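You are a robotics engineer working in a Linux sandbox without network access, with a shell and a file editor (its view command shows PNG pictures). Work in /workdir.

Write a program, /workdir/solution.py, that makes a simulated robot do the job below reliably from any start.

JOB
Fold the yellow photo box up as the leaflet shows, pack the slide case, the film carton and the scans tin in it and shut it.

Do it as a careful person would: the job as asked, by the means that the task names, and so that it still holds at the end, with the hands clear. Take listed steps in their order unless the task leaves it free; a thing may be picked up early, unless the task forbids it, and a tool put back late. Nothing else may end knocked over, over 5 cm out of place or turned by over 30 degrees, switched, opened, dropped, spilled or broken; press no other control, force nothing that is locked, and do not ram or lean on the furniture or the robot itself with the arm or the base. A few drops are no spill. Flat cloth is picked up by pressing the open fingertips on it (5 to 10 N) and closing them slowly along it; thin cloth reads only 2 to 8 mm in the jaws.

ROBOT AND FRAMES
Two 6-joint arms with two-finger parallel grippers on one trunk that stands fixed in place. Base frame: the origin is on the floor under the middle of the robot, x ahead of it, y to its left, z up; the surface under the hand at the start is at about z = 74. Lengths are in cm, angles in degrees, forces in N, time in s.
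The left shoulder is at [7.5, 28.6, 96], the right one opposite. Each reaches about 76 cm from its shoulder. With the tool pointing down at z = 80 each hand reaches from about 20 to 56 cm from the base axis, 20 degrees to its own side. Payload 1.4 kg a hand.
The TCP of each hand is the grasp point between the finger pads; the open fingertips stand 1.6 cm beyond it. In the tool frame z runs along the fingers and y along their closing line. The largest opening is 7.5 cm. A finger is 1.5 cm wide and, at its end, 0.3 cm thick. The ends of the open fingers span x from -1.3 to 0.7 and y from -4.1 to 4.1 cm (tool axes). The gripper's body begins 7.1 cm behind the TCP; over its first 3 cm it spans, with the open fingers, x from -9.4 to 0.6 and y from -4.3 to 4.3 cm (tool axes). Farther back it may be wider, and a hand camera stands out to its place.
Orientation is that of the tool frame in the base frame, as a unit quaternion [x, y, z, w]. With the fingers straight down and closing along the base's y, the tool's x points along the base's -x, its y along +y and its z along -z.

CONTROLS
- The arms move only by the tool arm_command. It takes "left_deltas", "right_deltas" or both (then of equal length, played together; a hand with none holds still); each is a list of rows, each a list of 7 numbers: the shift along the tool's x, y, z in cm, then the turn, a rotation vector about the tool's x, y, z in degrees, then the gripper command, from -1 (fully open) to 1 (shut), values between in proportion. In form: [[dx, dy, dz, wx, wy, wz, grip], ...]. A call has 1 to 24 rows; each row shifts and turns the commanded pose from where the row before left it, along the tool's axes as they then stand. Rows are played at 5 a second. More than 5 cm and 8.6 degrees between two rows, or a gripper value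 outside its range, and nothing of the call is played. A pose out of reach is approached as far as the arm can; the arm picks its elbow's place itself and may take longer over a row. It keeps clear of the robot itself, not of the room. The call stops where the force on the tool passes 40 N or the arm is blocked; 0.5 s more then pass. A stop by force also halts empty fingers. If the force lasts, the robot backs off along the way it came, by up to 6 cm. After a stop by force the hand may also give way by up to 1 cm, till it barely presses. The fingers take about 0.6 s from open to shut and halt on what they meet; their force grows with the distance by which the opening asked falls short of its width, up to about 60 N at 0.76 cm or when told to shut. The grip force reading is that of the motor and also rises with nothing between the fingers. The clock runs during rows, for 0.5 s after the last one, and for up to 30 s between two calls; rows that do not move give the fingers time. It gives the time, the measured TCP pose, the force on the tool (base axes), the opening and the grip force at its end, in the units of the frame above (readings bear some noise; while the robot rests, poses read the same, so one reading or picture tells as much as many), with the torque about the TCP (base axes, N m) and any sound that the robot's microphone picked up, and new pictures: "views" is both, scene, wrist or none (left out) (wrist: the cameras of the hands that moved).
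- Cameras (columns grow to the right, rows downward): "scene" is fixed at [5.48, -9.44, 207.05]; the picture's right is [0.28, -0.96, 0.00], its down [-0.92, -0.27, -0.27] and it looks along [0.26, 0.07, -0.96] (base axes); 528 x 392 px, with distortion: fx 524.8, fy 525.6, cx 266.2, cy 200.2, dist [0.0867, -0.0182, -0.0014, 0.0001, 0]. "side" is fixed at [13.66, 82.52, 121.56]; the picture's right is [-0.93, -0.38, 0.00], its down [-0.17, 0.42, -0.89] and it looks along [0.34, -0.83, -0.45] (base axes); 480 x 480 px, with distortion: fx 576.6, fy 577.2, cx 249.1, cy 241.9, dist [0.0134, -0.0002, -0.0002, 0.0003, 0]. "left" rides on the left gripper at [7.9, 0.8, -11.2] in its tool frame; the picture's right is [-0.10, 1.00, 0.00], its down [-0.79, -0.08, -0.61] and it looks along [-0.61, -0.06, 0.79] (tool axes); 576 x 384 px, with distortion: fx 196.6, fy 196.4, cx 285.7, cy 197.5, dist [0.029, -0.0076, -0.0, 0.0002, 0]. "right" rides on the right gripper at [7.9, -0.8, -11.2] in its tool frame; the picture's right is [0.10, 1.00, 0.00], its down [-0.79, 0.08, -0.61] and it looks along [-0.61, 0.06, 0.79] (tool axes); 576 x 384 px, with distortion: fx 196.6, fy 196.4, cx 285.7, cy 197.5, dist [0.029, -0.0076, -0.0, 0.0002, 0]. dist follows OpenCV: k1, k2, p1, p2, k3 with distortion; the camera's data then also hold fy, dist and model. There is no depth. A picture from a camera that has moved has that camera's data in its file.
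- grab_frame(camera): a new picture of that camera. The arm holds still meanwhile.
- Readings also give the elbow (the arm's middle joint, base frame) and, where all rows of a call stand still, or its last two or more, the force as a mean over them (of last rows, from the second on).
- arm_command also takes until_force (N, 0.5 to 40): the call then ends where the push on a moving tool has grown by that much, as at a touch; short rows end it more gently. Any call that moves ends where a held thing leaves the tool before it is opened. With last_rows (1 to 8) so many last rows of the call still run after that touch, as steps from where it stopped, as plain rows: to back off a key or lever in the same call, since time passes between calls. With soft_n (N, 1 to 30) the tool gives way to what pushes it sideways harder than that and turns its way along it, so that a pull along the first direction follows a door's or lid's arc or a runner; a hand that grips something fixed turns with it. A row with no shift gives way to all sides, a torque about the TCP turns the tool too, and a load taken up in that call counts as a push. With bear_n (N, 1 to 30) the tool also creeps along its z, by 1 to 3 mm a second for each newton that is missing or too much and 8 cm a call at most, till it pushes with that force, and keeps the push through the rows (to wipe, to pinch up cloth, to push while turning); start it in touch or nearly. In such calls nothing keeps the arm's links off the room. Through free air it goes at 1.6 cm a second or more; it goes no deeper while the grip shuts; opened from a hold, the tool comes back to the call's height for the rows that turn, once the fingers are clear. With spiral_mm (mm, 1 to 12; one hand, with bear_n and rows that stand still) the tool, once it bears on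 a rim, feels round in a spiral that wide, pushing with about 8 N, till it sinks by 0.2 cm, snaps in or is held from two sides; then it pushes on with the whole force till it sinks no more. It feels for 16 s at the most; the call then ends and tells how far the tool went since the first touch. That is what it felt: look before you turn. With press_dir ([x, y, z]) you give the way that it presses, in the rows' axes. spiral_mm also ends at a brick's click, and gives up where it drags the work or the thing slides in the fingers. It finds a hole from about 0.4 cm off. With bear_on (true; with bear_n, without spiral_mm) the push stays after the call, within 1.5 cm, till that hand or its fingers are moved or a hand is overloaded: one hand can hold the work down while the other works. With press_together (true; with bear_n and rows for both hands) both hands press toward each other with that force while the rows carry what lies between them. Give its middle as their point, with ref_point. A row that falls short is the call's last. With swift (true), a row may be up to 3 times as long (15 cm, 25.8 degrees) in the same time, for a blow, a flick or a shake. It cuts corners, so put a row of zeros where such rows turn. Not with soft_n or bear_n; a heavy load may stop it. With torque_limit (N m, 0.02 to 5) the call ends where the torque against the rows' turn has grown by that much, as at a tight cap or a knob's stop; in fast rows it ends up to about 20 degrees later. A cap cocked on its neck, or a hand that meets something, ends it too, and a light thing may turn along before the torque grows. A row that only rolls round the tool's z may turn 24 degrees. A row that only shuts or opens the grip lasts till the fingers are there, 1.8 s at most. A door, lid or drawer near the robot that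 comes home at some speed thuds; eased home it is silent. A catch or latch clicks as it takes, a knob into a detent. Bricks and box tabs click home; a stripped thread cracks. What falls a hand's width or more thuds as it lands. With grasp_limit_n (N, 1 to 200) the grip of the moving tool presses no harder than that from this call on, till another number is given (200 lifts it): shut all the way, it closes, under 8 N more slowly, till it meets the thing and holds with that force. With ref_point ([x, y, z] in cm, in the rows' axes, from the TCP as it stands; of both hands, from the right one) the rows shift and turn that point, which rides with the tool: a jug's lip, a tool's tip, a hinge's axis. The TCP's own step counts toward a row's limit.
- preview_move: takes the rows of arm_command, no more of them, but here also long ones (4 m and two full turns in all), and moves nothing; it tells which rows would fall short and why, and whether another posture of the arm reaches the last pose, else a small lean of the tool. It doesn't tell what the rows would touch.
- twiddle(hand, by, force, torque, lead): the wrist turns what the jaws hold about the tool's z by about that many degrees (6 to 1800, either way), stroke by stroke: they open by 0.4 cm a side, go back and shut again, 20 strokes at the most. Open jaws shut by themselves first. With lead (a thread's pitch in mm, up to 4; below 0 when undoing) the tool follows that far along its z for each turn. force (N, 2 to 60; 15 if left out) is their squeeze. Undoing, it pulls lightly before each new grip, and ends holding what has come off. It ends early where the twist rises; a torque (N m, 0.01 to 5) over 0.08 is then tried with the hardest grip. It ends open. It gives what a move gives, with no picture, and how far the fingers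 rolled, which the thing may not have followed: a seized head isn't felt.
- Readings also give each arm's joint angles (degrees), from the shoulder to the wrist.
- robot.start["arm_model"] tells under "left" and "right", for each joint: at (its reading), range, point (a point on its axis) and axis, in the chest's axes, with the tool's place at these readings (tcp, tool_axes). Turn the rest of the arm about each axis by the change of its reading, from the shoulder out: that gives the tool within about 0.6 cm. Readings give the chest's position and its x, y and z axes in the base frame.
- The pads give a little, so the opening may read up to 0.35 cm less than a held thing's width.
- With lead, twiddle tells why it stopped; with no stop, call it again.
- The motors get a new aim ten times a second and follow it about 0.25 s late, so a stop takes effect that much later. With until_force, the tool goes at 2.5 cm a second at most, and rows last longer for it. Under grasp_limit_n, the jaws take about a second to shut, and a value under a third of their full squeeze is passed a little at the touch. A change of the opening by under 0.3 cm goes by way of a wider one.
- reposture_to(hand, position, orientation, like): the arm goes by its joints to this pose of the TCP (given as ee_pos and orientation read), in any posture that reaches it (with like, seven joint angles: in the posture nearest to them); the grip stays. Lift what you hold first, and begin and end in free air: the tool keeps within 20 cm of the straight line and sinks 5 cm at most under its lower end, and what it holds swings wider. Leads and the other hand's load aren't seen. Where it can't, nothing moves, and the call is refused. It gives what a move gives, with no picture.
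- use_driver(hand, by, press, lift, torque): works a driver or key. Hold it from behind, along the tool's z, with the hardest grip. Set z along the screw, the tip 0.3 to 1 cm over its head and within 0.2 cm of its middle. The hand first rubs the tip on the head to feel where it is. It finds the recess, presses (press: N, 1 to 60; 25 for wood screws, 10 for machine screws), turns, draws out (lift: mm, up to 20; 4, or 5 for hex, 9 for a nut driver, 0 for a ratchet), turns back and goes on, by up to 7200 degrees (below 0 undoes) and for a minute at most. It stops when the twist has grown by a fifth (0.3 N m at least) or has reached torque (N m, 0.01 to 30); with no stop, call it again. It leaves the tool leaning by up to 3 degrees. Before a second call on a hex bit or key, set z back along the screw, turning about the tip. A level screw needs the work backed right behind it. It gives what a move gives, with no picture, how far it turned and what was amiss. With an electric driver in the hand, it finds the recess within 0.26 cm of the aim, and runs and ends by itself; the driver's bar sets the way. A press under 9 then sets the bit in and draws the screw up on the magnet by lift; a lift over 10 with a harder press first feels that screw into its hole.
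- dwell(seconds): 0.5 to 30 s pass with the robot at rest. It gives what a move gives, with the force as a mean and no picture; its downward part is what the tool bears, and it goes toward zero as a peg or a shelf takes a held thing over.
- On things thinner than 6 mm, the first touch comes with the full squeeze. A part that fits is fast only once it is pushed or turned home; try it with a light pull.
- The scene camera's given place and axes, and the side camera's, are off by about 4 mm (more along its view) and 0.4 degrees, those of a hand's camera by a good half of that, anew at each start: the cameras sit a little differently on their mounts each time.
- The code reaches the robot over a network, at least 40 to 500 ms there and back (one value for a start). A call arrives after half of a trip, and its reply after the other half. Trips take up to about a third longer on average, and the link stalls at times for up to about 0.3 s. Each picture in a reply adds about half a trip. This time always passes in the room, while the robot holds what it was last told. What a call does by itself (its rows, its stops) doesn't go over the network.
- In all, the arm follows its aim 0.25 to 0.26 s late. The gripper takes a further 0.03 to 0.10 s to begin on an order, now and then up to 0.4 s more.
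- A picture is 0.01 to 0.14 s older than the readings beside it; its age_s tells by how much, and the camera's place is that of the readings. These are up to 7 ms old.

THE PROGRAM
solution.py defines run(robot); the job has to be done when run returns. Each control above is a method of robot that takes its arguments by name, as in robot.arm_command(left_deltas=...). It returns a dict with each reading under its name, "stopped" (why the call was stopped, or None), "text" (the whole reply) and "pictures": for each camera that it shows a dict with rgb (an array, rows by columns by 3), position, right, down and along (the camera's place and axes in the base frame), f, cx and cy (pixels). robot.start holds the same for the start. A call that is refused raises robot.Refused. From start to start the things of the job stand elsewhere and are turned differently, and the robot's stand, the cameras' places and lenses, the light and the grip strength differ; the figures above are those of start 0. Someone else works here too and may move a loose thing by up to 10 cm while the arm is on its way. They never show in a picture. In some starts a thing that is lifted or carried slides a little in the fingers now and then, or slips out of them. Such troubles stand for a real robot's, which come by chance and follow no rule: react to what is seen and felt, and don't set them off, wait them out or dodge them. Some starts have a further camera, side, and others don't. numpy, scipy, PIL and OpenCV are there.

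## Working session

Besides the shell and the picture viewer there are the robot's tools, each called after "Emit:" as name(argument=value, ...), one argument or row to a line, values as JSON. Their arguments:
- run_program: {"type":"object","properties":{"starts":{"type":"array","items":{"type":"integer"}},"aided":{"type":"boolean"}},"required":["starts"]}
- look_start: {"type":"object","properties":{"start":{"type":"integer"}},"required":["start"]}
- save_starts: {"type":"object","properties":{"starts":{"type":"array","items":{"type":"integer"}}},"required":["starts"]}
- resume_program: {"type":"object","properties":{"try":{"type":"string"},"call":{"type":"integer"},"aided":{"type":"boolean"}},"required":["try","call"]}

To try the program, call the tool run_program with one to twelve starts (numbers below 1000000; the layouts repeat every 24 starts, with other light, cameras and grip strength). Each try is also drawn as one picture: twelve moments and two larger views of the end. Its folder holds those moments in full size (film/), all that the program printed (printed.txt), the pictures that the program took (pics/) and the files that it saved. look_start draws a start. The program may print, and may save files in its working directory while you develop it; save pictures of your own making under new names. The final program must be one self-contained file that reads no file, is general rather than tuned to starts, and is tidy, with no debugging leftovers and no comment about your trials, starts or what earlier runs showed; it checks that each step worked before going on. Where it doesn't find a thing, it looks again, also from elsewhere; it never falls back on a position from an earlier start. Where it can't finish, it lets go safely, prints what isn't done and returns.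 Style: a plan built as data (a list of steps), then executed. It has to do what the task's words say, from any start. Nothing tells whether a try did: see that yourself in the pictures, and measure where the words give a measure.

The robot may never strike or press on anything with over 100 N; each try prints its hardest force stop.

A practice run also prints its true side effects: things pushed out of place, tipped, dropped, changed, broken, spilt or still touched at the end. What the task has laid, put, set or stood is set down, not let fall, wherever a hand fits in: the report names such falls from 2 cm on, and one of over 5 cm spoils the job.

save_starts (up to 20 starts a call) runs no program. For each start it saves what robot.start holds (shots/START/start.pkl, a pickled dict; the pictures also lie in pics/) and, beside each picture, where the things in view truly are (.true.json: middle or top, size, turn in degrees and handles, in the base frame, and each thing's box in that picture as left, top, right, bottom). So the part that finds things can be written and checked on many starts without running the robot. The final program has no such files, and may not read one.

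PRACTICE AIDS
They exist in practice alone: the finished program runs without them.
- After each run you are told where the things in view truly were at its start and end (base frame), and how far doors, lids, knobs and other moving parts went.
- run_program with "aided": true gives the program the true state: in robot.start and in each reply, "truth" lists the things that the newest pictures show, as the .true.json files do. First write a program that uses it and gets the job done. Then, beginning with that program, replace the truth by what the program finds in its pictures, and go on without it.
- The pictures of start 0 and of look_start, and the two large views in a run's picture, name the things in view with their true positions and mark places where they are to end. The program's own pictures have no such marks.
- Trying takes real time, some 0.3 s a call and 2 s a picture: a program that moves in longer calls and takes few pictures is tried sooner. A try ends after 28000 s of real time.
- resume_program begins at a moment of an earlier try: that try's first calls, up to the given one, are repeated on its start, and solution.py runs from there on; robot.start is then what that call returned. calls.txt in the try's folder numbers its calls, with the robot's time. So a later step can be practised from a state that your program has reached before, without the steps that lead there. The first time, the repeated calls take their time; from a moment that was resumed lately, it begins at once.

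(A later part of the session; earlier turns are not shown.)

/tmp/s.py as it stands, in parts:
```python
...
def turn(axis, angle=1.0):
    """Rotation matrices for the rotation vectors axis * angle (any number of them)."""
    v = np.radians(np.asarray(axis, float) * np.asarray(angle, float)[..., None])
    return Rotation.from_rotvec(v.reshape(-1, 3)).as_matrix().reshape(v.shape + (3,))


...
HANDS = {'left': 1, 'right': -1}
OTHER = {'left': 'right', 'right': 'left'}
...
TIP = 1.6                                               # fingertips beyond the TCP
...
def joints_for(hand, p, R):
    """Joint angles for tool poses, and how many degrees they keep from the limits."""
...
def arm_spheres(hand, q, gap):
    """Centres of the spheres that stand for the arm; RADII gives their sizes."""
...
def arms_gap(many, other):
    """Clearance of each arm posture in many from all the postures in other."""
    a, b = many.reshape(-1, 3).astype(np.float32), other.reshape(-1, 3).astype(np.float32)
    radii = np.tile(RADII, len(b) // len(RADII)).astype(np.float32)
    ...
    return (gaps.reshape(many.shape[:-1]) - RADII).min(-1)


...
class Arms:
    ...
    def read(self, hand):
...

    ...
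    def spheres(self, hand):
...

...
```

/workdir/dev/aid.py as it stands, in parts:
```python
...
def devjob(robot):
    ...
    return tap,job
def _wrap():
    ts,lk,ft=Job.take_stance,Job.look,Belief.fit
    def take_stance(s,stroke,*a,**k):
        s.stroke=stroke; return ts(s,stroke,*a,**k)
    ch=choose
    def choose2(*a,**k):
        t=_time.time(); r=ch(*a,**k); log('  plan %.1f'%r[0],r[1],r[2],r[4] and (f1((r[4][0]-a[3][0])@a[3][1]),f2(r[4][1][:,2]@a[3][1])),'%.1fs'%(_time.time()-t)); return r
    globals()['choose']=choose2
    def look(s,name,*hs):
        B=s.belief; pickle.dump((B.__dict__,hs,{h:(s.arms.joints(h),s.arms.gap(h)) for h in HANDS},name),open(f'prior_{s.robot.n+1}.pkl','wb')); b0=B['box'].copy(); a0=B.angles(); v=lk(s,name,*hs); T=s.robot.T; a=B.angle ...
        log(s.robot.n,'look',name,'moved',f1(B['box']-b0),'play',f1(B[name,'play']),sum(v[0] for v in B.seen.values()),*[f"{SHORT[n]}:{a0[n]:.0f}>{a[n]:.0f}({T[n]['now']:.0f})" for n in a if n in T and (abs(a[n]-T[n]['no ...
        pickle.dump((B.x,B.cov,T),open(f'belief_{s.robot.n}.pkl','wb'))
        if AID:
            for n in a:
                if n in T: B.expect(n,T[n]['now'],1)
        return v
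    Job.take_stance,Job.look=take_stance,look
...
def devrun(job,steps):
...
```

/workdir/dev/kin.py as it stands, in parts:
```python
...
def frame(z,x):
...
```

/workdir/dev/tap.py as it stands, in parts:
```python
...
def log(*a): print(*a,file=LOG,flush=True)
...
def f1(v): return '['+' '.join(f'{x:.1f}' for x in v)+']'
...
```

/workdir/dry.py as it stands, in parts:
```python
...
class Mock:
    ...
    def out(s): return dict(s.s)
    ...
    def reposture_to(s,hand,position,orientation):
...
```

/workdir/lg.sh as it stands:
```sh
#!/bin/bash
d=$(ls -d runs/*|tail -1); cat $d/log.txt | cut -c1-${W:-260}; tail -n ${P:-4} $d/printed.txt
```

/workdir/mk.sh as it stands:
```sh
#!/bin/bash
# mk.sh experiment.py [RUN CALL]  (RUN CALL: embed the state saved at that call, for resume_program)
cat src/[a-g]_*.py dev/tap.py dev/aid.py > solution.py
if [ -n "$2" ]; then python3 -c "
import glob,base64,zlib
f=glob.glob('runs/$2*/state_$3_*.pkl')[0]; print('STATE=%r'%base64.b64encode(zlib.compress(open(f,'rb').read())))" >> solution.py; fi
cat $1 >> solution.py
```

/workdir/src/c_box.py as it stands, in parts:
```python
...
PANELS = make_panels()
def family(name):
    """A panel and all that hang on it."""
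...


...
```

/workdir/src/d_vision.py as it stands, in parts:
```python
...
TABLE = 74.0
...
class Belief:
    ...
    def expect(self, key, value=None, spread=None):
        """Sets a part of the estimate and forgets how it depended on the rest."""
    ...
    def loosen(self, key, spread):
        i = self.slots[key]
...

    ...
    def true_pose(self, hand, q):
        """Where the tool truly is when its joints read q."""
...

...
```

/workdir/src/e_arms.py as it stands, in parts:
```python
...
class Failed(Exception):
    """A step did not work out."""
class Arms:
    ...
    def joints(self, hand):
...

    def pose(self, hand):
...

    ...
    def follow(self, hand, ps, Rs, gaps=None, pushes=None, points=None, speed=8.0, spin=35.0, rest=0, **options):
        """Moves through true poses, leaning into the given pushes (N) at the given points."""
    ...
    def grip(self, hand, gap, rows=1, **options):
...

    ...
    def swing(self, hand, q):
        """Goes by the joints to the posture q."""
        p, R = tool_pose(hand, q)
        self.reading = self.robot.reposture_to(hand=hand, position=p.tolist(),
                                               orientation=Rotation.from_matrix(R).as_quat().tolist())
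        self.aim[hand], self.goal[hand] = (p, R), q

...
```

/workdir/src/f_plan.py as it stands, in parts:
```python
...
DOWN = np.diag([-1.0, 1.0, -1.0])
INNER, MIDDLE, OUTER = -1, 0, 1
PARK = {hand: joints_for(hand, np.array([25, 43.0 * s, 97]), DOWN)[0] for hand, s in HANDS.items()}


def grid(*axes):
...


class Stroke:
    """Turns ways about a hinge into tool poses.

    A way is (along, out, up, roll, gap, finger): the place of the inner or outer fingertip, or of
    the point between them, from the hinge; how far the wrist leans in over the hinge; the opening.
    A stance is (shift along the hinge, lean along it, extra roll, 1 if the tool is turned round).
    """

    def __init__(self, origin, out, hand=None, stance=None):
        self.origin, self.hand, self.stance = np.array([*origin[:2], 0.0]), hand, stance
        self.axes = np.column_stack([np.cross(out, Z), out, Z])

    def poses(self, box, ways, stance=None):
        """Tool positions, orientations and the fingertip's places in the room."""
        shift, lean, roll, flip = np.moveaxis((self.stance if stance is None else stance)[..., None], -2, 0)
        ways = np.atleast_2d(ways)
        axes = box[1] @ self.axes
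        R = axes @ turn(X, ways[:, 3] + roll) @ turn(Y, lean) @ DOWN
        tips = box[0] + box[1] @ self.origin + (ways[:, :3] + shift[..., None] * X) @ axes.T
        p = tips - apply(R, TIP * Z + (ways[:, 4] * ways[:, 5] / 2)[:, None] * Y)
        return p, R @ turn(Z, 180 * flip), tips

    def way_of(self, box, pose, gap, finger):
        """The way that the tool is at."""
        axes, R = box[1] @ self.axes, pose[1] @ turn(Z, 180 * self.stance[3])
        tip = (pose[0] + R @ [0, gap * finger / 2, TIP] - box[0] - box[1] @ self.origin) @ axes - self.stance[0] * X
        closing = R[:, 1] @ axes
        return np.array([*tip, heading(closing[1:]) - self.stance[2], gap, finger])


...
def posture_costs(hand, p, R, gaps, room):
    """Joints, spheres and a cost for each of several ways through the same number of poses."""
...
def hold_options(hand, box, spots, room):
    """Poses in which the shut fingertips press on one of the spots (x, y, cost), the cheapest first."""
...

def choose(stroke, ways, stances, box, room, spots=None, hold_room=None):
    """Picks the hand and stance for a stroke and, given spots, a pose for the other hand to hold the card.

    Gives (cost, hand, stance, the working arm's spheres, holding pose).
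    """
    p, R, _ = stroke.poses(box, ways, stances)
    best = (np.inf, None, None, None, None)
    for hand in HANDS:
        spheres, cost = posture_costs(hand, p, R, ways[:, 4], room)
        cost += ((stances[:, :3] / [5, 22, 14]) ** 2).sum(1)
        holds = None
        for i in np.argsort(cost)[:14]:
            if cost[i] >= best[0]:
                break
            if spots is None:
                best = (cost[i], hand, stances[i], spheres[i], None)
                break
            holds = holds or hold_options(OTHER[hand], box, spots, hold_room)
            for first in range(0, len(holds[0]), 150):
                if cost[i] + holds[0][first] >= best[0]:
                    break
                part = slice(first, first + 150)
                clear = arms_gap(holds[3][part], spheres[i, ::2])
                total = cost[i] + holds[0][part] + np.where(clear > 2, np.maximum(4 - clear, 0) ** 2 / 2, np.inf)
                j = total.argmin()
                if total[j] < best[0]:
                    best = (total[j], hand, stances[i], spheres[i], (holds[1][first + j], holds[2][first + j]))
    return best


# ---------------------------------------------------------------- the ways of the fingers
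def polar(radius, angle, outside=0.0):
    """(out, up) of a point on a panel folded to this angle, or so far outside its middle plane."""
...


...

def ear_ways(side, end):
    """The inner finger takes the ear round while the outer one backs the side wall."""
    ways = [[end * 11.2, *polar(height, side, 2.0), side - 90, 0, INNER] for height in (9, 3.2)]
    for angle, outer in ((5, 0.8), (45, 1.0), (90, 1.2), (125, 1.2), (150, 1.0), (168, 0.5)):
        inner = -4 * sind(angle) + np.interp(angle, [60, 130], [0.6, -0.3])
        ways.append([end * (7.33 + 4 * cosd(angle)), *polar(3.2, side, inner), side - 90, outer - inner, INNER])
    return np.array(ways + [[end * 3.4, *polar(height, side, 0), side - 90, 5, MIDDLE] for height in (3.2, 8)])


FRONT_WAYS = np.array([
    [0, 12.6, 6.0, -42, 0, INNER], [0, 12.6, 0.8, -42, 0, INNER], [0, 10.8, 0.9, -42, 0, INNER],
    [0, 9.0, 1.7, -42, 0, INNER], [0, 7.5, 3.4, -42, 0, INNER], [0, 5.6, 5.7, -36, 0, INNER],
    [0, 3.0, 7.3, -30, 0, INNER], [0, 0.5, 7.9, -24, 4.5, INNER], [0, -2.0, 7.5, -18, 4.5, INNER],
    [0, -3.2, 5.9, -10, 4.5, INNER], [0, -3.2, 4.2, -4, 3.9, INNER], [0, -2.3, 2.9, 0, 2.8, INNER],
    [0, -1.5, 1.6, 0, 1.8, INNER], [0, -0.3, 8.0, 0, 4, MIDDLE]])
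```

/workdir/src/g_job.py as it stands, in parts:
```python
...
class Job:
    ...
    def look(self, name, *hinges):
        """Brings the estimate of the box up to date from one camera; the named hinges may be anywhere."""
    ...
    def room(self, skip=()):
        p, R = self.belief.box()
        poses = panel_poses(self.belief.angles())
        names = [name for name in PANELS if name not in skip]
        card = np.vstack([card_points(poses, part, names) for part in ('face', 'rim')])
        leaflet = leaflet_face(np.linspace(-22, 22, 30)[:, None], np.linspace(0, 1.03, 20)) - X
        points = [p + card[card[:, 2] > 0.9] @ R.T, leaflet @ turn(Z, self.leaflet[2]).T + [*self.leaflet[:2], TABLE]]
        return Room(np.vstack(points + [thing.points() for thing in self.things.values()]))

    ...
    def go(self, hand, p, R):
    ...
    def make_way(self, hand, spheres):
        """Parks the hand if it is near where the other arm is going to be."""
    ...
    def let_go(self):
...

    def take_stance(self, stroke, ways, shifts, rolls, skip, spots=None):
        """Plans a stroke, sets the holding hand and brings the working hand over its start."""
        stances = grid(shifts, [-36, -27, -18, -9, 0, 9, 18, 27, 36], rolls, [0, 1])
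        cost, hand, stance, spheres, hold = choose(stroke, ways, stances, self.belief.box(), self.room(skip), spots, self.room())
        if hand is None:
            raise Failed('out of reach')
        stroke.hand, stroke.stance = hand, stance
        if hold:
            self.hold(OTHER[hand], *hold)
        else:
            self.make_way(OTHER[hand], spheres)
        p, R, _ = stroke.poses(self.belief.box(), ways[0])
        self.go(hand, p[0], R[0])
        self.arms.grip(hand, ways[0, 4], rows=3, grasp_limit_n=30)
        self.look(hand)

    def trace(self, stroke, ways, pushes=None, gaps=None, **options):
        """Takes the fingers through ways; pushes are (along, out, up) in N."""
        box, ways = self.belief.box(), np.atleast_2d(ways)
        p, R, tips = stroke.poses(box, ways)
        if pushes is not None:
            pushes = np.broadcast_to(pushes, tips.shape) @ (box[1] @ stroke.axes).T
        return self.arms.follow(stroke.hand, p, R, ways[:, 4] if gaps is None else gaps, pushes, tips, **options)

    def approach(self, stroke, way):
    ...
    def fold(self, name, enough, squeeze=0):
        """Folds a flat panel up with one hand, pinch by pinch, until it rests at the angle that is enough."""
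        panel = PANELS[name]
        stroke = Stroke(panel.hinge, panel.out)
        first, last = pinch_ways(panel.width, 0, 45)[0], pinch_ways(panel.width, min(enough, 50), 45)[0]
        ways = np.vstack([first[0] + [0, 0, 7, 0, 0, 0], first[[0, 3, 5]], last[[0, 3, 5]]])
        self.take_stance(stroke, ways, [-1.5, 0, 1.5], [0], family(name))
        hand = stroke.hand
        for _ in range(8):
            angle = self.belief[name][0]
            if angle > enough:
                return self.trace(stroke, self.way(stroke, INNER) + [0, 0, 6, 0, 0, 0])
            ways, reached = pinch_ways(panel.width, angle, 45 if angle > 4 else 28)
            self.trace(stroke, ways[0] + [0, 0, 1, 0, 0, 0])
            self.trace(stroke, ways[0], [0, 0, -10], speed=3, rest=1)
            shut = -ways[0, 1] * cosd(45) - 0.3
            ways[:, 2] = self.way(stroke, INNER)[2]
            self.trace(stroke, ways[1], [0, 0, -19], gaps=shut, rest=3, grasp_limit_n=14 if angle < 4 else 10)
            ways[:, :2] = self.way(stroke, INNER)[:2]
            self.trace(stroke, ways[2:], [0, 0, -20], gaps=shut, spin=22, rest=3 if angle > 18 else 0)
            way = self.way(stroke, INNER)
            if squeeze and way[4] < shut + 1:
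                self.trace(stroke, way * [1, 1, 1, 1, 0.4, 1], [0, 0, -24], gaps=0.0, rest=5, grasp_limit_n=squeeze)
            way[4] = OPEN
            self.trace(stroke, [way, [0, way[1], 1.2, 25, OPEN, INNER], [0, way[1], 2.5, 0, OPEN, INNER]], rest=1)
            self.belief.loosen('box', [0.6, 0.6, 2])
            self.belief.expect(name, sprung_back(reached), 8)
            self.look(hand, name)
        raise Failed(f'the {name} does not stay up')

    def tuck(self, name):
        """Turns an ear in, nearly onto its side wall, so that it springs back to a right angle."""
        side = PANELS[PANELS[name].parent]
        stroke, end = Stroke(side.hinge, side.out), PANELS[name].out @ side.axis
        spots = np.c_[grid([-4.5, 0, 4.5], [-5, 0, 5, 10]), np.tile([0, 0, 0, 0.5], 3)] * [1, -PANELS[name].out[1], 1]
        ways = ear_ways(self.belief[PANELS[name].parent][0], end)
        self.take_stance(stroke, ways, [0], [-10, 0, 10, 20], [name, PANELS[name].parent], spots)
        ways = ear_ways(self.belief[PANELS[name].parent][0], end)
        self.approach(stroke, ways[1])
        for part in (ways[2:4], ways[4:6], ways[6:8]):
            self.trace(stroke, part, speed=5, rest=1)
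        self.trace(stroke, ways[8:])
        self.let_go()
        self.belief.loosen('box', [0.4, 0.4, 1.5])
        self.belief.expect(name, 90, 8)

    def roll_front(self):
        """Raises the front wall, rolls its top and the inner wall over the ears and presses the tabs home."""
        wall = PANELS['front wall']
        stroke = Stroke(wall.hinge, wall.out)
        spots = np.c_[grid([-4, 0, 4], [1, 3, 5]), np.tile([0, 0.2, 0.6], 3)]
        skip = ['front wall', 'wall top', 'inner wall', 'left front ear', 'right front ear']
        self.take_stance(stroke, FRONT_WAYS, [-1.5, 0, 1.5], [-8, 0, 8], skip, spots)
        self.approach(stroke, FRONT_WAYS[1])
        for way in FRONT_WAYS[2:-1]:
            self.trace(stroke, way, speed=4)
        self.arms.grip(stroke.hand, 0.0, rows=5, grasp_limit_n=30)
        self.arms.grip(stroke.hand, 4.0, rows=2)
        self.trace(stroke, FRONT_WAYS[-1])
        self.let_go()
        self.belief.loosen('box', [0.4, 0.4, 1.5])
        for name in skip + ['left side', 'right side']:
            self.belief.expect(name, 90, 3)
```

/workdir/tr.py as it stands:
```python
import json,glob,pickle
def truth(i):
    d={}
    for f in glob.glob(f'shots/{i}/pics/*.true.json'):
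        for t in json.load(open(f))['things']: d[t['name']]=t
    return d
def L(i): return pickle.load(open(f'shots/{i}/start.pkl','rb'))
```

View /workdir/runs/028_start21/film.png

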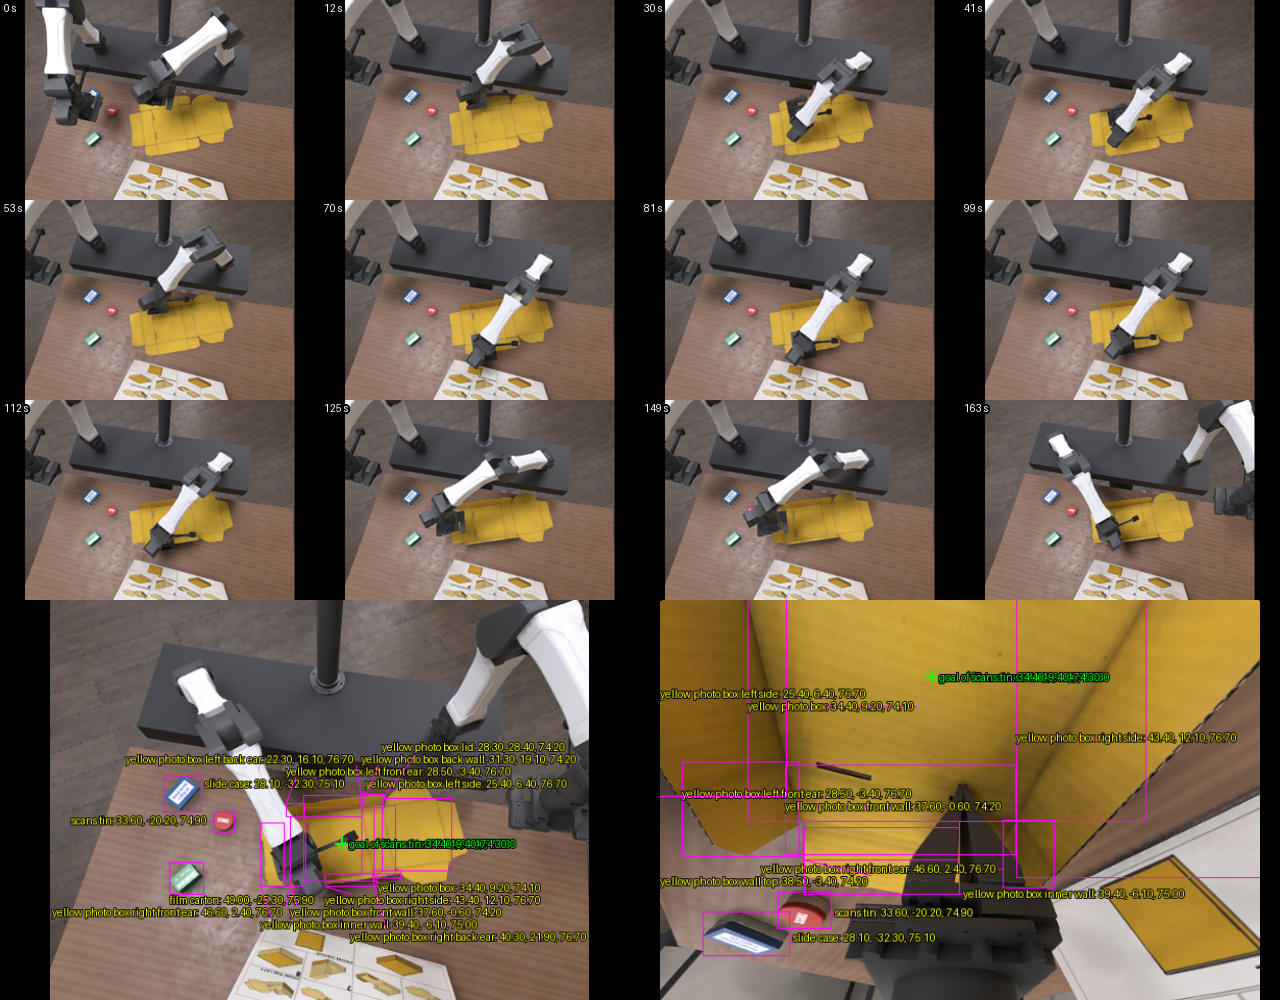

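```bash
cd /workdir; python3 - <<'E'
s=open('src/f_plan.py').read()
s=s.replace('''            holds = holds or hold_options(OTHER[hand], box, spots, hold_room)
''','''            holds = holds or hold_options(OTHER[hand], box, spots, hold_room)
            way_in = joints_for(hand, p[i, 0] + 3 * Z, R[i, 0])[0] - np.outer([9, 20, 34], np.eye(6)[0])
            swept = np.vstack([spheres[i, ::2], arm_spheres(hand, way_in, ways[0, 4])])
''').replace("clear = arms_gap(holds[3][part], spheres[i, ::2])","clear = arms_gap(holds[3][part], swept)")
open('src/f_plan.py','w').write(s)
E
cat > dev/x2.py <<'E'
def run(robot):
    tap,job=devjob(robot)
    devrun(job,[('tuck','left front ear'),('tuck','right front ear'),('tuck','left back ear'),('tuck','right back ear')])
E
./mk.sh dev/x2.py 028 97;  python3 dry.py 21 20
```

```text
== tuck left front ear t= 0.0
  plan 1.7 right [  0. -18.  10.   0.] ('[4.6 5.4 1.8]', '[-0.08 -0.23 -0.97]') 4.7s
== tuck right front ear t= 15.100000000000001
  plan 2.2 left [  0. -27.  10.   0.] ('[-4.6 4.6 1.8]', '[0.08 0.23 -0.97]') 0.3s
== tuck left back ear t= 29.3
  plan inf None None None 0.1s
dry ok
```

Emit:
resume_program(
  try="028_start21",
  call=97,
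  aided=true,
)

```text
start 21: the program ran to its end; ended at 214 s after 35 calls; force stops 0; side effects: lab box front is still touched; picture: runs/029_start21/film.png
truly, at the start (base frame, cm): yellow photo box middle [35.6, 9.2, 74.1], turned 19.0 degrees; slide case middle [28.1, -32.3, 75.1], turned -27.0 degrees; yellow photo box inside top [35.5, 9.4, 74.3], turned 19.0 degrees; film carton middle [49.0, -25.3, 75.9], turned -38.0 degrees; scans tin middle [33.6, -20.2, 74.9], turned 90.0 degrees; yellow photo box left side middle [24.9, 5.6, 74.1], turned to -0.0 degrees (shut 90.0, open 0.0); yellow photo box left front ear middle [28.2, -4.1, 74.1], turned to -0.0 degrees (shut 90.0, open 0.0); yellow photo box front wall middle [38.9, -0.5, 74.1], turned to -0.0 degrees (shut 90.0, open 0.0); yellow photo box left back ear middle [21.6, 15.3, 74.1], turned to 0.0 degrees (shut 90.0, open 0.0); yellow photo box wall top middle [39.9, -3.3, 74.1], turned to -0.0 degrees (shut 90.0, open 0.0); yellow photo box inner wall middle [40.9, -6.1, 74.1], turned to -0.0 degrees (shut 90.0, open 0.0); yellow photo box back wall middle [32.2, 19.0, 74.1], turned to -0.0 degrees (shut 90.0, open 0.0); yellow photo box right side middle [46.3, 12.9, 74.1], turned to -0.0 degrees (shut 90.0, open 0.0); yellow photo box right front ear middle [49.6, 3.2, 74.1], turned to -0.0 degrees (shut 90.0, open 0.0); yellow photo box left lid wing middle [19.3, 25.3, 74.1], turned to 0.0 degrees (shut 90.0, open 0.0); yellow photo box lid middle [29.1, 28.3, 74.1], turned to 0.0 degrees (shut 90.0, open 0.0)
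truly, at the end (base frame, cm): yellow photo box middle [34.7, 9.4, 74.2], turned 19.0 degrees; slide case middle [28.1, -32.3, 75.1], turned -27.0 degrees; yellow photo box inside top [34.6, 9.5, 74.3], turned 19.0 degrees; film carton middle [49.0, -25.3, 75.9], turned -38.0 degrees; scans tin middle [33.6, -20.2, 74.9], turned 90.0 degrees; yellow photo box front wall middle [38.0, -0.4, 74.1], turned to -0.1 degrees (shut 90.0, open 0.0); yellow photo box right front ear middle [46.9, 2.7, 76.7], turned to 0.3 degrees (shut 90.0, open 0.0); yellow photo box wall top middle [39.0, -3.2, 74.1], turned to 0.8 degrees (shut 90.0, open 0.0); yellow photo box inner wall middle [39.9, -5.8, 75.1], turned to 20.1 degrees (shut 90.0, open 0.0); yellow photo box right side middle [43.6, 12.5, 76.7], turned to 73.0 degrees (shut 90.0, open 0.0); yellow photo box left front ear middle [29.1, -3.4, 76.7], turned to 0.8 degrees (shut 90.0, open 0.0); yellow photo box left side middle [25.8, 6.3, 76.7], turned to 73.0 degrees (shut 90.0, open 0.0); yellow photo box right back ear middle [40.3, 22.2, 76.7], turned to -1.1 degrees (shut 90.0, open 0.0); yellow photo box back wall middle [31.3, 19.1, 74.2], turned to 0.0 degrees (shut 90.0, open 0.0); yellow photo box lid flap middle [25.1, 37.2, 74.2], turned to 0.0 degrees (shut 90.0, open 0.0); yellow photo box left back ear middle [22.4, 16.0, 76.7], turned to -0.5 degrees (shut 90.0, open 0.0)
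truly, parts that move: yellow photo box left side turns from 90 (shut) to 0 (open) degrees: -0 at the start, -0 to 111.1 on the way, 73 at the end; yellow photo box left front ear turns from 90 (shut) to 0 (open) degrees: -0 at the start, -0.5 to 13.3 on the way, 0.8 at the end; yellow photo box front wall turns from 90 (shut) to 0 (open) degrees: -0 at the start, -0.2 to 0.2 on the way, -0.1 at the end; yellow photo box left back ear turns from 90 (shut) to 0 (open) degrees: 0 at the start, -0.5 to 0 on the way, -0.5 at the end; yellow photo box wall top turns from 90 (shut) to 0 (open) degrees: -0 at the start, -0.6 to 7.7 on the way, 0.8 at the end; yellow photo box inner wall turns from 90 (shut) to 0 (open) degrees: -0 at the start, -0.1 to 48.1 on the way, 20.1 at the end; yellow photo box back wall turns from 90 (shut) to 0 (open) degrees: -0 at the start, -0 to 0.2 on the way, 0 at the end; yellow photo box right side turns from 90 (shut) to 0 (open) degrees: -0 at the start, -0 to 116.3 on the way, 73 at the end
```

```bash
cd /workdir; W=200 ./lg.sh
```

```text
== tuck left front ear t= 149.0
  plan 1.7 right [  0. -18.  10.   0.] ('[4.6 5.4 1.8]', '[-0.08 -0.23 -0.97]') 3.0s
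98 l [0.11 -16.62 8.91] F[1.4 -3.0 0.8] g0.1 LS=72 RS=73 RFE=-1 RBE=-1 WT=-1 IW=20 B=34.4,9.2,18
100 l [4.25 5.30 0.50] F[-2.4 3.1 13.0] g0.1 
101 l [4.22 5.33 0.43] F[-1.8 2.4 19.2] g0.1 
103 r a-11.4 I[4.8 8.1] O[4.8 8.1] r-18 F[0.0 0.7 0.2] g0.0 34N 
104 look right moved [0.1 0.4 -0.1] play [0.0 -0.0 0.0 0.0 -0.0 -0.0] 231 LS:72>75(72) 
105 r a-11.3 I[2.9 2.7] O[2.9 2.7] r-18 F[-0.5 2.3 1.4] g0.0 33N 
106 r a-10.7 I[-0.3 3.5] O[2.9 3.2] r-16 F[-3.2 4.4 0.5] g3.2 LS=97 LFE=13 B=34.5,9.2,18
107 r a-6.6 I[-0.7 3.6] O[4.0 3.3] r-15 F[-4.0 3.6 1.3] g4.7 LS=111 LFE=1 WT=1 B=34.5,9.3,18
108 r a-3.9 I[0.4 3.4] O[2.0 3.2] r-17 F[-0.1 0.3 1.5] g1.6 LS=93
109 r a-3.3 I[-0.1 8.1] O[4.8 7.4] r-18 F[-0.3 0.2 -2.0] g5.0 LS=73 B=34.6,9.2,18
110 l [4.63 4.84 8.78] F[-0.3 -0.2 -1.0] g0.1 
== tuck right front ear t= 179.5
  plan 2.2 left [  0. -27.  10.   0.] ('[-4.6 4.6 1.8]', '[0.08 0.23 -0.97]') 0.3s
112 r [-11.30 -3.56 7.80] F[0.3 -0.2 -1.1] g0.0 14N 
114 r [-4.92 4.69 1.09] F[-0.3 -1.9 16.7] g0.0 13N 
115 r [-4.93 4.66 1.04] F[0.0 -0.9 18.8] g0.0 14N 
117 l a11.0 I[4.5 8.2] O[4.6 8.2] r-17 F[-0.1 -1.3 0.8] g0.1 
118 look left moved [0.4 -0.1 0.8] play [-0.0 0.0 -0.0 0.1 -0.1 -0.0] 143 RS:73>70(73) 
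119 l a11.2 I[2.9 2.8] O[3.0 2.7] r-17 F[-0.2 -0.3 1.5] g0.1 
120 l a11.1 I[2.8 2.4] O[2.9 2.4] r-17 F[-1.2 0.4 1.1] g0.1 
121 l a11.3 I[2.9 2.5] O[3.0 2.5] r-17 F[-2.9 -2.6 -0.6] g0.1 
122 l a10.6 I[-0.6 3.9] O[2.6 3.5] r-16 F[3.4 4.7 -1.8] g3.2 RS=98 RFE=8
123 l a6.2 I[-1.3 4.3] O[3.4 3.9] r-14 F[3.8 4.2 -0.5] g4.7 RS=116 RFE=0 B=34.7,9.4,19
124 l a3.9 I[0.5 3.5] O[2.1 3.3] r-16 F[2.1 2.4 1.4] g1.6 RS=94
125 l a3.3 I[0.1 7.8] O[5.0 7.2] r-17 F[1.1 -0.2 -0.8] g5.0 RS=73
126 r [-4.60 5.63 8.46] F[1.4 0.1 -1.4] g0.0 14N 
== tuck left back ear t= 205.3
  plan 7.0 left [  0. -27.  20.   1.] ('[4.5 -10.0 1.9]', '[0.00 0.00 -1.00]') 0.8s
128 r [-5.00 5.28 8.55] F[4.2 3.4 -1.0] g0.0 13N 
130 r [4.08 -10.17 0.77] F[-4.0 -1.2 7.7] g0.0 14N 
131 r [3.98 -9.99 0.64] F[0.2 -2.6 17.7] g0.0 13N 
132 REFUSED reposture_to it found no way there; nothing moved
~~~~~~~^^^^^^^^^^^^^^^^^^^^^^^^^^^^^^^^^^^^^^^^^^^
  File "solution.py", line 870, in travel
    self.arms.swing(hand, posture)
    ~~~~~~~~~~~~~~~^^^^^^^^^^^^^^^
  File "solution.py", line 642, in swing
    self.reading = self.robot.reposture_to(hand=hand, position=p.tolist(),
                   ~~~~~~~~~~~~~~~~~~~~~~~^^^^^^^^^^^^^^^^^^^^^^^^^^^^^^^^
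                                           orientation=Rotation.from_matrix(R).as_quat().tolist())
                                           ^^^^^^^^^^^^^^^^^^^^^^^^^^^^^^^^^^^^^^^^^^^^^^^^^^^^^^^
  File "solution.py", line 1025, in call
    try: r=getattr(s.r,name)(**k)
           ~~~~~~~~~~~~~~~~~^^^^^
           ~~~~~~~~~~~~^^
Refused: it found no way there; nothing moved
```

```bash
cd /workdir
python3 - <<'E'
s=open('src/f_plan.py').read()
s=s.replace("extra roll, 1 if the tool is turned round).","extra roll, turn of the tool about its own z).")
s=s.replace("shift, lean, roll, flip = np","shift, lean, roll, twist = np").replace("turn(Z, 180 * flip), tips","turn(Z, twist), tips").replace("pose[1] @ turn(Z, 180 * self.stance[3])","pose[1] @ turn(Z, -self.stance[3])")
a=s.index('def choose'); b=s.index('# ---------------------------------------------------------------- the ways of the fingers')
s=s[:a]+'''def choose(p, R, gaps, costs, room, holds=None, hands=HANDS):
    """Picks a hand and one of several ways through poses; holds gives the other hand's options to hold the card.

    Gives (cost, hand, which way, the working arm's spheres, holding pose).
    """
    best = (np.inf, None, None, None, None)
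    for hand in hands:
        spheres, cost = posture_costs(hand, p, R, gaps, room)
        cost += costs
        options = None
        for i in np.argsort(cost)[:14]:
            if cost[i] >= best[0]:
                break
            if holds is None:
                best = (cost[i], hand, i, spheres[i], None)
                break
            options = options or holds(OTHER[hand])
            way_in = joints_for(hand, p[i, 0] + 3 * Z, R[i, 0])[0] - np.outer([9, 20, 34], np.eye(6)[0])
            swept = np.vstack([spheres[i, ::2], arm_spheres(hand, way_in, gaps[0])])
            for first in range(0, min(len(options[0]), 900), 150):
                if cost[i] + options[0][first] >= best[0]:
                    break
                part = slice(first, first + 150)
                clear = arms_gap(options[3][part], swept)
                total = cost[i] + options[0][part] + np.where(clear > 2, np.maximum(4 - clear, 0) ** 2 / 2, np.inf)
                j = total.argmin()
                if total[j] < best[0]:
                    best = (total[j], hand, i, spheres[i], (options[1][first + j], options[2][first + j]))
    return best


'''+s[b:]
a=s.index('def ear_ways'); b=s.index('FRONT_WAYS =')
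s=s[:a]+'''def ear_ways(side, end):
    """The shut fingertips take the ear round by its far end, nearly onto the side wall, and let it back."""
    path = [(5.2, -2.6, 8), (5.2, -2.3, 2.2), (5.2, 1.0, 2.0), (5.0, 2.8, 1.9), (4.0, 3.9, 1.8), (2.2, 4.3, 1.8), (0.3, 4.3, 1.8),
            (-1.7, 3.8, 1.9), (-3.2, 2.4, 2.1), (-3.6, 0.6, 2.3), (-2.8, 3.0, 2.4), (0.4, 4.2, 3.0), (1.4, 4.2, 7)]
    return np.array([[end * (7.33 + beyond), *polar(height, side, -inward), -8, 0, MIDDLE] for beyond, inward, height in path])


'''+s[b:]
open('src/f_plan.py','w').write(s)

s=open('src/g_job.py').read()
a=s.index('    def take_stance'); b=s.index('    def trace')
s=s[:a]+'''    def take_stance(self, stroke, ways, stances, skip, spots=None):
        """Plans a stroke, sets the other hand on one of the spots and brings the working hand over its start."""
        box, room = self.belief.box(), self.room(skip)
        task = *stroke.poses(box, ways, stances)[:2], ways[:, 4], ((stances[:, :3] / [5, 22, 14]) ** 2).sum(1), room
        cost, hold = np.inf, None
        if self.holding and spots is not None and cKDTree(spots[:, :2]).query(self.tip(self.holding)[:2])[0] < 2.5:
            held = np.zeros(1), [None], [None], self.arms.spheres(self.holding)[None]
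            cost, hand, i, spheres, _ = choose(*task, lambda hand: held, [OTHER[self.holding]])
        if cost > 3:
            self.let_go()
            holds = None if spots is None else lambda hand: hold_options(hand, box, spots, self.room())
            cost, hand, i, spheres, hold = choose(*task, holds)
        if hand is None:
            raise Failed('out of reach')
        stroke.hand, stroke.stance = hand, stances[i]
        if hold:
            self.hold(OTHER[hand], *hold)
        elif not self.holding:
            self.make_way(OTHER[hand], spheres)
        p, R, _ = stroke.poses(self.belief.box(), ways[0])
        self.go(hand, p[0], R[0])
        self.arms.grip(hand, ways[0, 4], rows=3, grasp_limit_n=30)
        self.look(hand)

    def tip(self, hand):
        """The point between the fingertips, in the box frame."""
        (p, R), box = self.arms.pose(hand), self.belief.box()
        return (p + R @ (TIP * Z) - box[0]) @ box[1]

'''+s[b:]
s=s.replace("self.take_stance(stroke, ways, [-1.5, 0, 1.5], [0], family(name))","self.take_stance(stroke, ways, grid([-1.5, 0, 1.5], LEANS, [0], [0, 180]), family(name))")
a=s.index('    def tuck('); b=s.index('    def roll_front')
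s=s[:a]+'''    def tuck(self, name):
        """Turns an ear in, nearly onto its side wall, so that it springs back to a right angle."""
        side = PANELS[name].parent
        stroke, end = Stroke(PANELS[side].hinge, PANELS[side].out), PANELS[name].out @ PANELS[side].axis
        spots = np.c_[grid([-4.5, 0, 4.5], [2, 5, 10]), np.tile([0.3, 0, 0.3], 3)] * [1, -PANELS[name].out[1], 1]
        stances = grid([0], [-14, 0, 14], [-12, 0, 12], 90 - 90 * end + end * np.array([-45, -30, -15, 0, 15, 30]))
        self.take_stance(stroke, ear_ways(self.belief[side][0], end), stances, [name, side], spots)
        ways = ear_ways(self.belief[side][0], end)
        self.approach(stroke, ways[1])
        for part in (ways[2:4], ways[4:6], ways[6:8], ways[8:10]):
            self.trace(stroke, part, speed=6)
        self.trace(stroke, ways[10:], rest=1)
        self.belief.loosen('box', [0.3, 0.3, 1])
        self.belief.loosen(side, 4)
        self.belief.expect(name, 85, 8)
        self.look(stroke.hand, name)

    def carry(self, place):
        """Takes the box by a raised side wall and slides it to a place (x, y, yaw)."""
        self.let_go()
        places = np.linspace(self.belief['box'], place, 5)
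        boxes = [(np.array([x, y, TABLE]), turn(Z, yaw)) for x, y, yaw in places]
        stances, options = grid([-4, 0, 4], LEANS, [-15, -5, 5], [0, 180]), []
        for side in ('left side', 'right side'):
            if self.belief[side][0] > 45:
                stroke = Stroke(PANELS[side].hinge, PANELS[side].out)
                middle = polar(3.0, self.belief[side][0])
                ways = np.array([[0, middle[0], height, 0, 4.5, MIDDLE] for height in (7.5, middle[1])])
                poses = [stroke.poses(boxes[0], ways, stances)] + [stroke.poses(box, ways[1], stances) for box in boxes[1:]]
                p, R = (np.concatenate([pose[k] for pose in poses], 1) for k in (0, 1))
                costs = (((stances[:, :3] + [0, 0, 5]) / [5, 22, 14]) ** 2).sum(1)
                options.append((*choose(p, R, np.full(p.shape[1], 4.5), costs, self.room(PANELS)), stroke, ways))
        cost, hand, i, spheres, _, stroke, ways = min(options, key=lambda option: option[0])
        if hand is None:
            raise Failed('the box cannot be moved')
        stroke.hand, stroke.stance = hand, stances[i]
        self.make_way(OTHER[hand], spheres)
        p, R, _ = stroke.poses(self.belief.box(), ways[0])
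        self.go(hand, p[0], R[0])
        self.arms.grip(hand, 4.5, rows=3)
        self.look(hand)
        self.trace(stroke, ways[1])
        self.arms.grip(hand, 0.0, rows=4, grasp_limit_n=12)
        p, R = zip(*(stroke.poses(box, ways[1])[:2] for box in boxes[1:]))
        self.arms.follow(hand, np.array(p), np.array(R), speed=10, spin=25, rest=1)
        self.belief.expect('box', place, [0.8, 0.8, 3])
        self.trace(stroke, ways[::-1], rest=1)
        self.look(hand)

'''+s[b:]
s=s.replace("self.take_stance(stroke, FRONT_WAYS, [-1.5, 0, 1.5], [-8, 0, 8], skip, spots)","self.take_stance(stroke, FRONT_WAYS, grid([-1.5, 0, 1.5], LEANS, [-8, 0, 8], [0, 180]), skip, spots)")
s=s.replace("spots = np.c_[grid([-4, 0, 4], [1, 3, 5]), np.tile([0, 0.2, 0.6], 3)]","spots = np.c_[grid([-4.5, 0, 4.5], [2, 5]), [0.6, 0.8, 0, 0.2, 0.6, 0.8]]")
s=s.replace("points = [p + card[card[:, 2] > 0.9] @ R.T,","points = [p + card[card[:, 2] > 0.9] @ R.T,").replace("names = [name for name in PANELS if name not in skip]","names = [name for name in PANELS if name == 'base' or name not in skip]")
open('src/g_job.py','w').write(s)
s=open('src/f_plan.py').read()
s=s.replace("INNER, MIDDLE, OUTER = -1, 0, 1\n","INNER, MIDDLE, OUTER = -1, 0, 1\nLEANS = np.arange(-36, 37, 9)\n")
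open('src/f_plan.py','w').write(s)

s=open('src/e_arms.py').read()
a=s.index('        self.reading = self.robot.reposture_to'); b=s.index('        self.aim[hand], self.goal[hand] = (p, R), q')
s=s[:a]+'''        try:
            self.reading = self.robot.reposture_to(hand=hand, position=p.tolist(),
                                                   orientation=Rotation.from_matrix(R).as_quat().tolist())
        except self.robot.Refused:
            if self.follow(hand, *self.belief.true_pose(hand, np.linspace(self.joints(hand), q, 9)[1:]), speed=15):
                raise Failed(f'the {hand} arm cannot get there')
            return
'''+s[b:]
open('src/e_arms.py','w').write(s)

s=open('dev/aid.py').read()
a=s.index("        t=_time.time(); r=ch("); b=s.index("    globals()['choose']")
s=s[:a]+"        t=_time.time(); r=ch(*a,**k); PLAN.append('%.1f/%.1fs'%(r[0],_time.time()-t)); return r\n"+s[b:]
s=s.replace("        s.stroke=stroke; return ts(s,stroke,*a,**k)\n","""        s.stroke=stroke
        try: return ts(s,stroke,*a,**k)
        finally: log('  plan',*PLAN,stroke.hand,stroke.stance,s.holding and f1(s.tip(s.holding))); PLAN.clear()
""").replace("def _wrap():","PLAN=[]\ndef _wrap():")
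open('dev/aid.py','w').write(s)
E
cat > dev/x2.py <<'E'
def run(robot):
    tap,job=devjob(robot)
    devrun(job,[('carry',(38,8,0)),('tuck','left back ear'),('tuck','right back ear'),('tuck','left front ear'),('tuck','right front ear')])
E
./mk.sh dev/x2.py 028 97;  python3 dry.py 21 20; tail -5 /tmp/dry/log.txt
```

```text
== carry (38, 8, 0) t= 0.0
== tuck left back ear t= 7.1000000000000005
  plan 0.0/0.1s 0.0/0.1s 0.5/0.3s left [ 0.  0.  0. 30.] [0.1 -9.9 0.1]
== tuck right back ear t= 21.300000000000004
  plan 1.1/0.0s left [  0. -14.  12. 225.] [0.1 -9.9 0.1]
== tuck left front ear t= 32.50000000000001
  plan 1.9/2.0s right [  0. -14.  12. 150.] [0.2 4.9 0.1]
== tuck right front ear t= 48.89999999999999
  plan 2.7/0.0s right [  0.  14.  12. -45.] [0.2 4.9 0.1]
dry ok
145 r a12.2 I[-1.8 2.9] O[-1.8 2.9] r-8 F[-0.4 0.2 0.3] g0.0 ! 
146 r a9.6 I[-3.6 3.0] O[-3.6 3.0] r-8 F[-0.4 0.2 0.3] g0.0 ! 
147 r a5.8 I[-3.2 2.9] O[-3.2 2.9] r-9 F[-0.4 0.2 0.3] g0.0 ! 
148 r a3.9 I[-0.2 2.4] O[-0.2 2.4] r-8 F[-0.4 0.2 0.3] g0.0 ! 
149 r a8.8 I[-2.2 8.3] O[-2.2 8.3] r-8 F[-0.4 0.2 0.3] g0.0 ! 
```

```bash
cd /workdir; sed -i 's/90 - 90 \* end + end \* np.array(\[-45, -30, -15, 0, 15, 30\])/90 - 90 * end + np.arange(-45, 46, 15)/' src/g_job.py; ./mk.sh dev/x2.py 028 97
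```

```text
(no output)
```

Emit:
resume_program(
  try="028_start21",
  call=97,
  aided=true,
)

```text
start 21: the program ran to its end; ended at 250 s after 65 calls; force stops 0; side effects: lab box back is still touched; picture: runs/030_start21/film.png
truly, at the start (base frame, cm): yellow photo box middle [35.6, 9.2, 74.1], turned 19.0 degrees; slide case middle [28.1, -32.3, 75.1], turned -27.0 degrees; yellow photo box inside top [35.5, 9.4, 74.3], turned 19.0 degrees; film carton middle [49.0, -25.3, 75.9], turned -38.0 degrees; scans tin middle [33.6, -20.2, 74.9], turned 90.0 degrees; yellow photo box left side middle [24.9, 5.6, 74.1], turned to -0.0 degrees (shut 90.0, open 0.0); yellow photo box left front ear middle [28.2, -4.1, 74.1], turned to -0.0 degrees (shut 90.0, open 0.0); yellow photo box front wall middle [38.9, -0.5, 74.1], turned to -0.0 degrees (shut 90.0, open 0.0); yellow photo box left back ear middle [21.6, 15.3, 74.1], turned to 0.0 degrees (shut 90.0, open 0.0); yellow photo box wall top middle [39.9, -3.3, 74.1], turned to -0.0 degrees (shut 90.0, open 0.0); yellow photo box inner wall middle [40.9, -6.1, 74.1], turned to -0.0 degrees (shut 90.0, open 0.0); yellow photo box back wall middle [32.2, 19.0, 74.1], turned to -0.0 degrees (shut 90.0, open 0.0); yellow photo box right side middle [46.3, 12.9, 74.1], turned to -0.0 degrees (shut 90.0, open 0.0); yellow photo box right front ear middle [49.6, 3.2, 74.1], turned to -0.0 degrees (shut 90.0, open 0.0); yellow photo box left lid wing middle [19.3, 25.3, 74.1], turned to 0.0 degrees (shut 90.0, open 0.0); yellow photo box lid middle [29.1, 28.3, 74.1], turned to 0.0 degrees (shut 90.0, open 0.0)
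truly, at the end (base frame, cm): yellow photo box middle [37.4, 8.8, 74.1], turned 0.0 degrees; slide case middle [28.1, -32.3, 75.1], turned -27.0 degrees; yellow photo box inside top [37.4, 8.9, 74.3], turned 0.0 degrees; film carton middle [49.0, -25.3, 75.9], turned -38.0 degrees; scans tin middle [33.6, -20.2, 74.9], turned 90.0 degrees; yellow photo box back wall middle [37.5, 19.1, 74.1], turned to -0.0 degrees (shut 90.0, open 0.0); yellow photo box right front ear middle [44.9, 1.3, 78.0], turned to 89.0 degrees (shut 90.0, open 0.0); yellow photo box left back ear middle [30.8, 16.3, 77.5], turned to 87.3 degrees (shut 90.0, open 0.0); yellow photo box right back ear middle [45.0, 16.2, 78.0], turned to 86.5 degrees (shut 90.0, open 0.0); yellow photo box lid middle [37.5, 28.9, 74.2], turned to 0.2 degrees (shut 90.0, open 0.0); yellow photo box right side middle [47.5, 8.7, 76.4], turned to 57.4 degrees (shut 90.0, open 0.0); yellow photo box front wall middle [37.3, -1.6, 74.2], turned to 0.2 degrees (shut 90.0, open 0.0); yellow photo box wall top middle [37.3, -4.6, 74.2], turned to -0.6 degrees (shut 90.0, open 0.0); yellow photo box inner wall middle [37.2, -7.3, 75.0], turned to 20.1 degrees (shut 90.0, open 0.0); yellow photo box left side middle [28.0, 8.8, 76.7], turned to 73.3 degrees (shut 90.0, open 0.0); yellow photo box left lid wing middle [27.3, 29.3, 74.2], turned to 0.1 degrees (shut 90.0, open 0.0)
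truly, parts that move: yellow photo box left side turns from 90 (shut) to 0 (open) degrees: -0 at the start, -0 to 84.5 on the way, 73.3 at the end; yellow photo box left front ear turns from 90 (shut) to 0 (open) degrees: -0 at the start, -0.6 to 11.3 on the way, 11.3 at the end; yellow photo box front wall turns from 90 (shut) to 0 (open) degrees: -0 at the start, -0 to 0.3 on the way, 0.2 at the end; yellow photo box left back ear turns from 90 (shut) to 0 (open) degrees: 0 at the start, -0.5 to 171.5 on the way, 87.3 at the end; yellow photo box wall top turns from 90 (shut) to 0 (open) degrees: -0 at the start, -0.6 to -0 on the way, -0.6 at the end; yellow photo box inner wall turns from 90 (shut) to 0 (open) degrees: -0 at the start, -0 to 20.1 on the way, 20.1 at the end; yellow photo box back wall turns from 90 (shut) to 0 (open) degrees: -0 at the start, -0.5 to 1.2 on the way, -0 at the end; yellow photo box right side turns from 90 (shut) to 0 (open) degrees: -0 at the start, -0 to 77.5 on the way, 57.4 at the end
```

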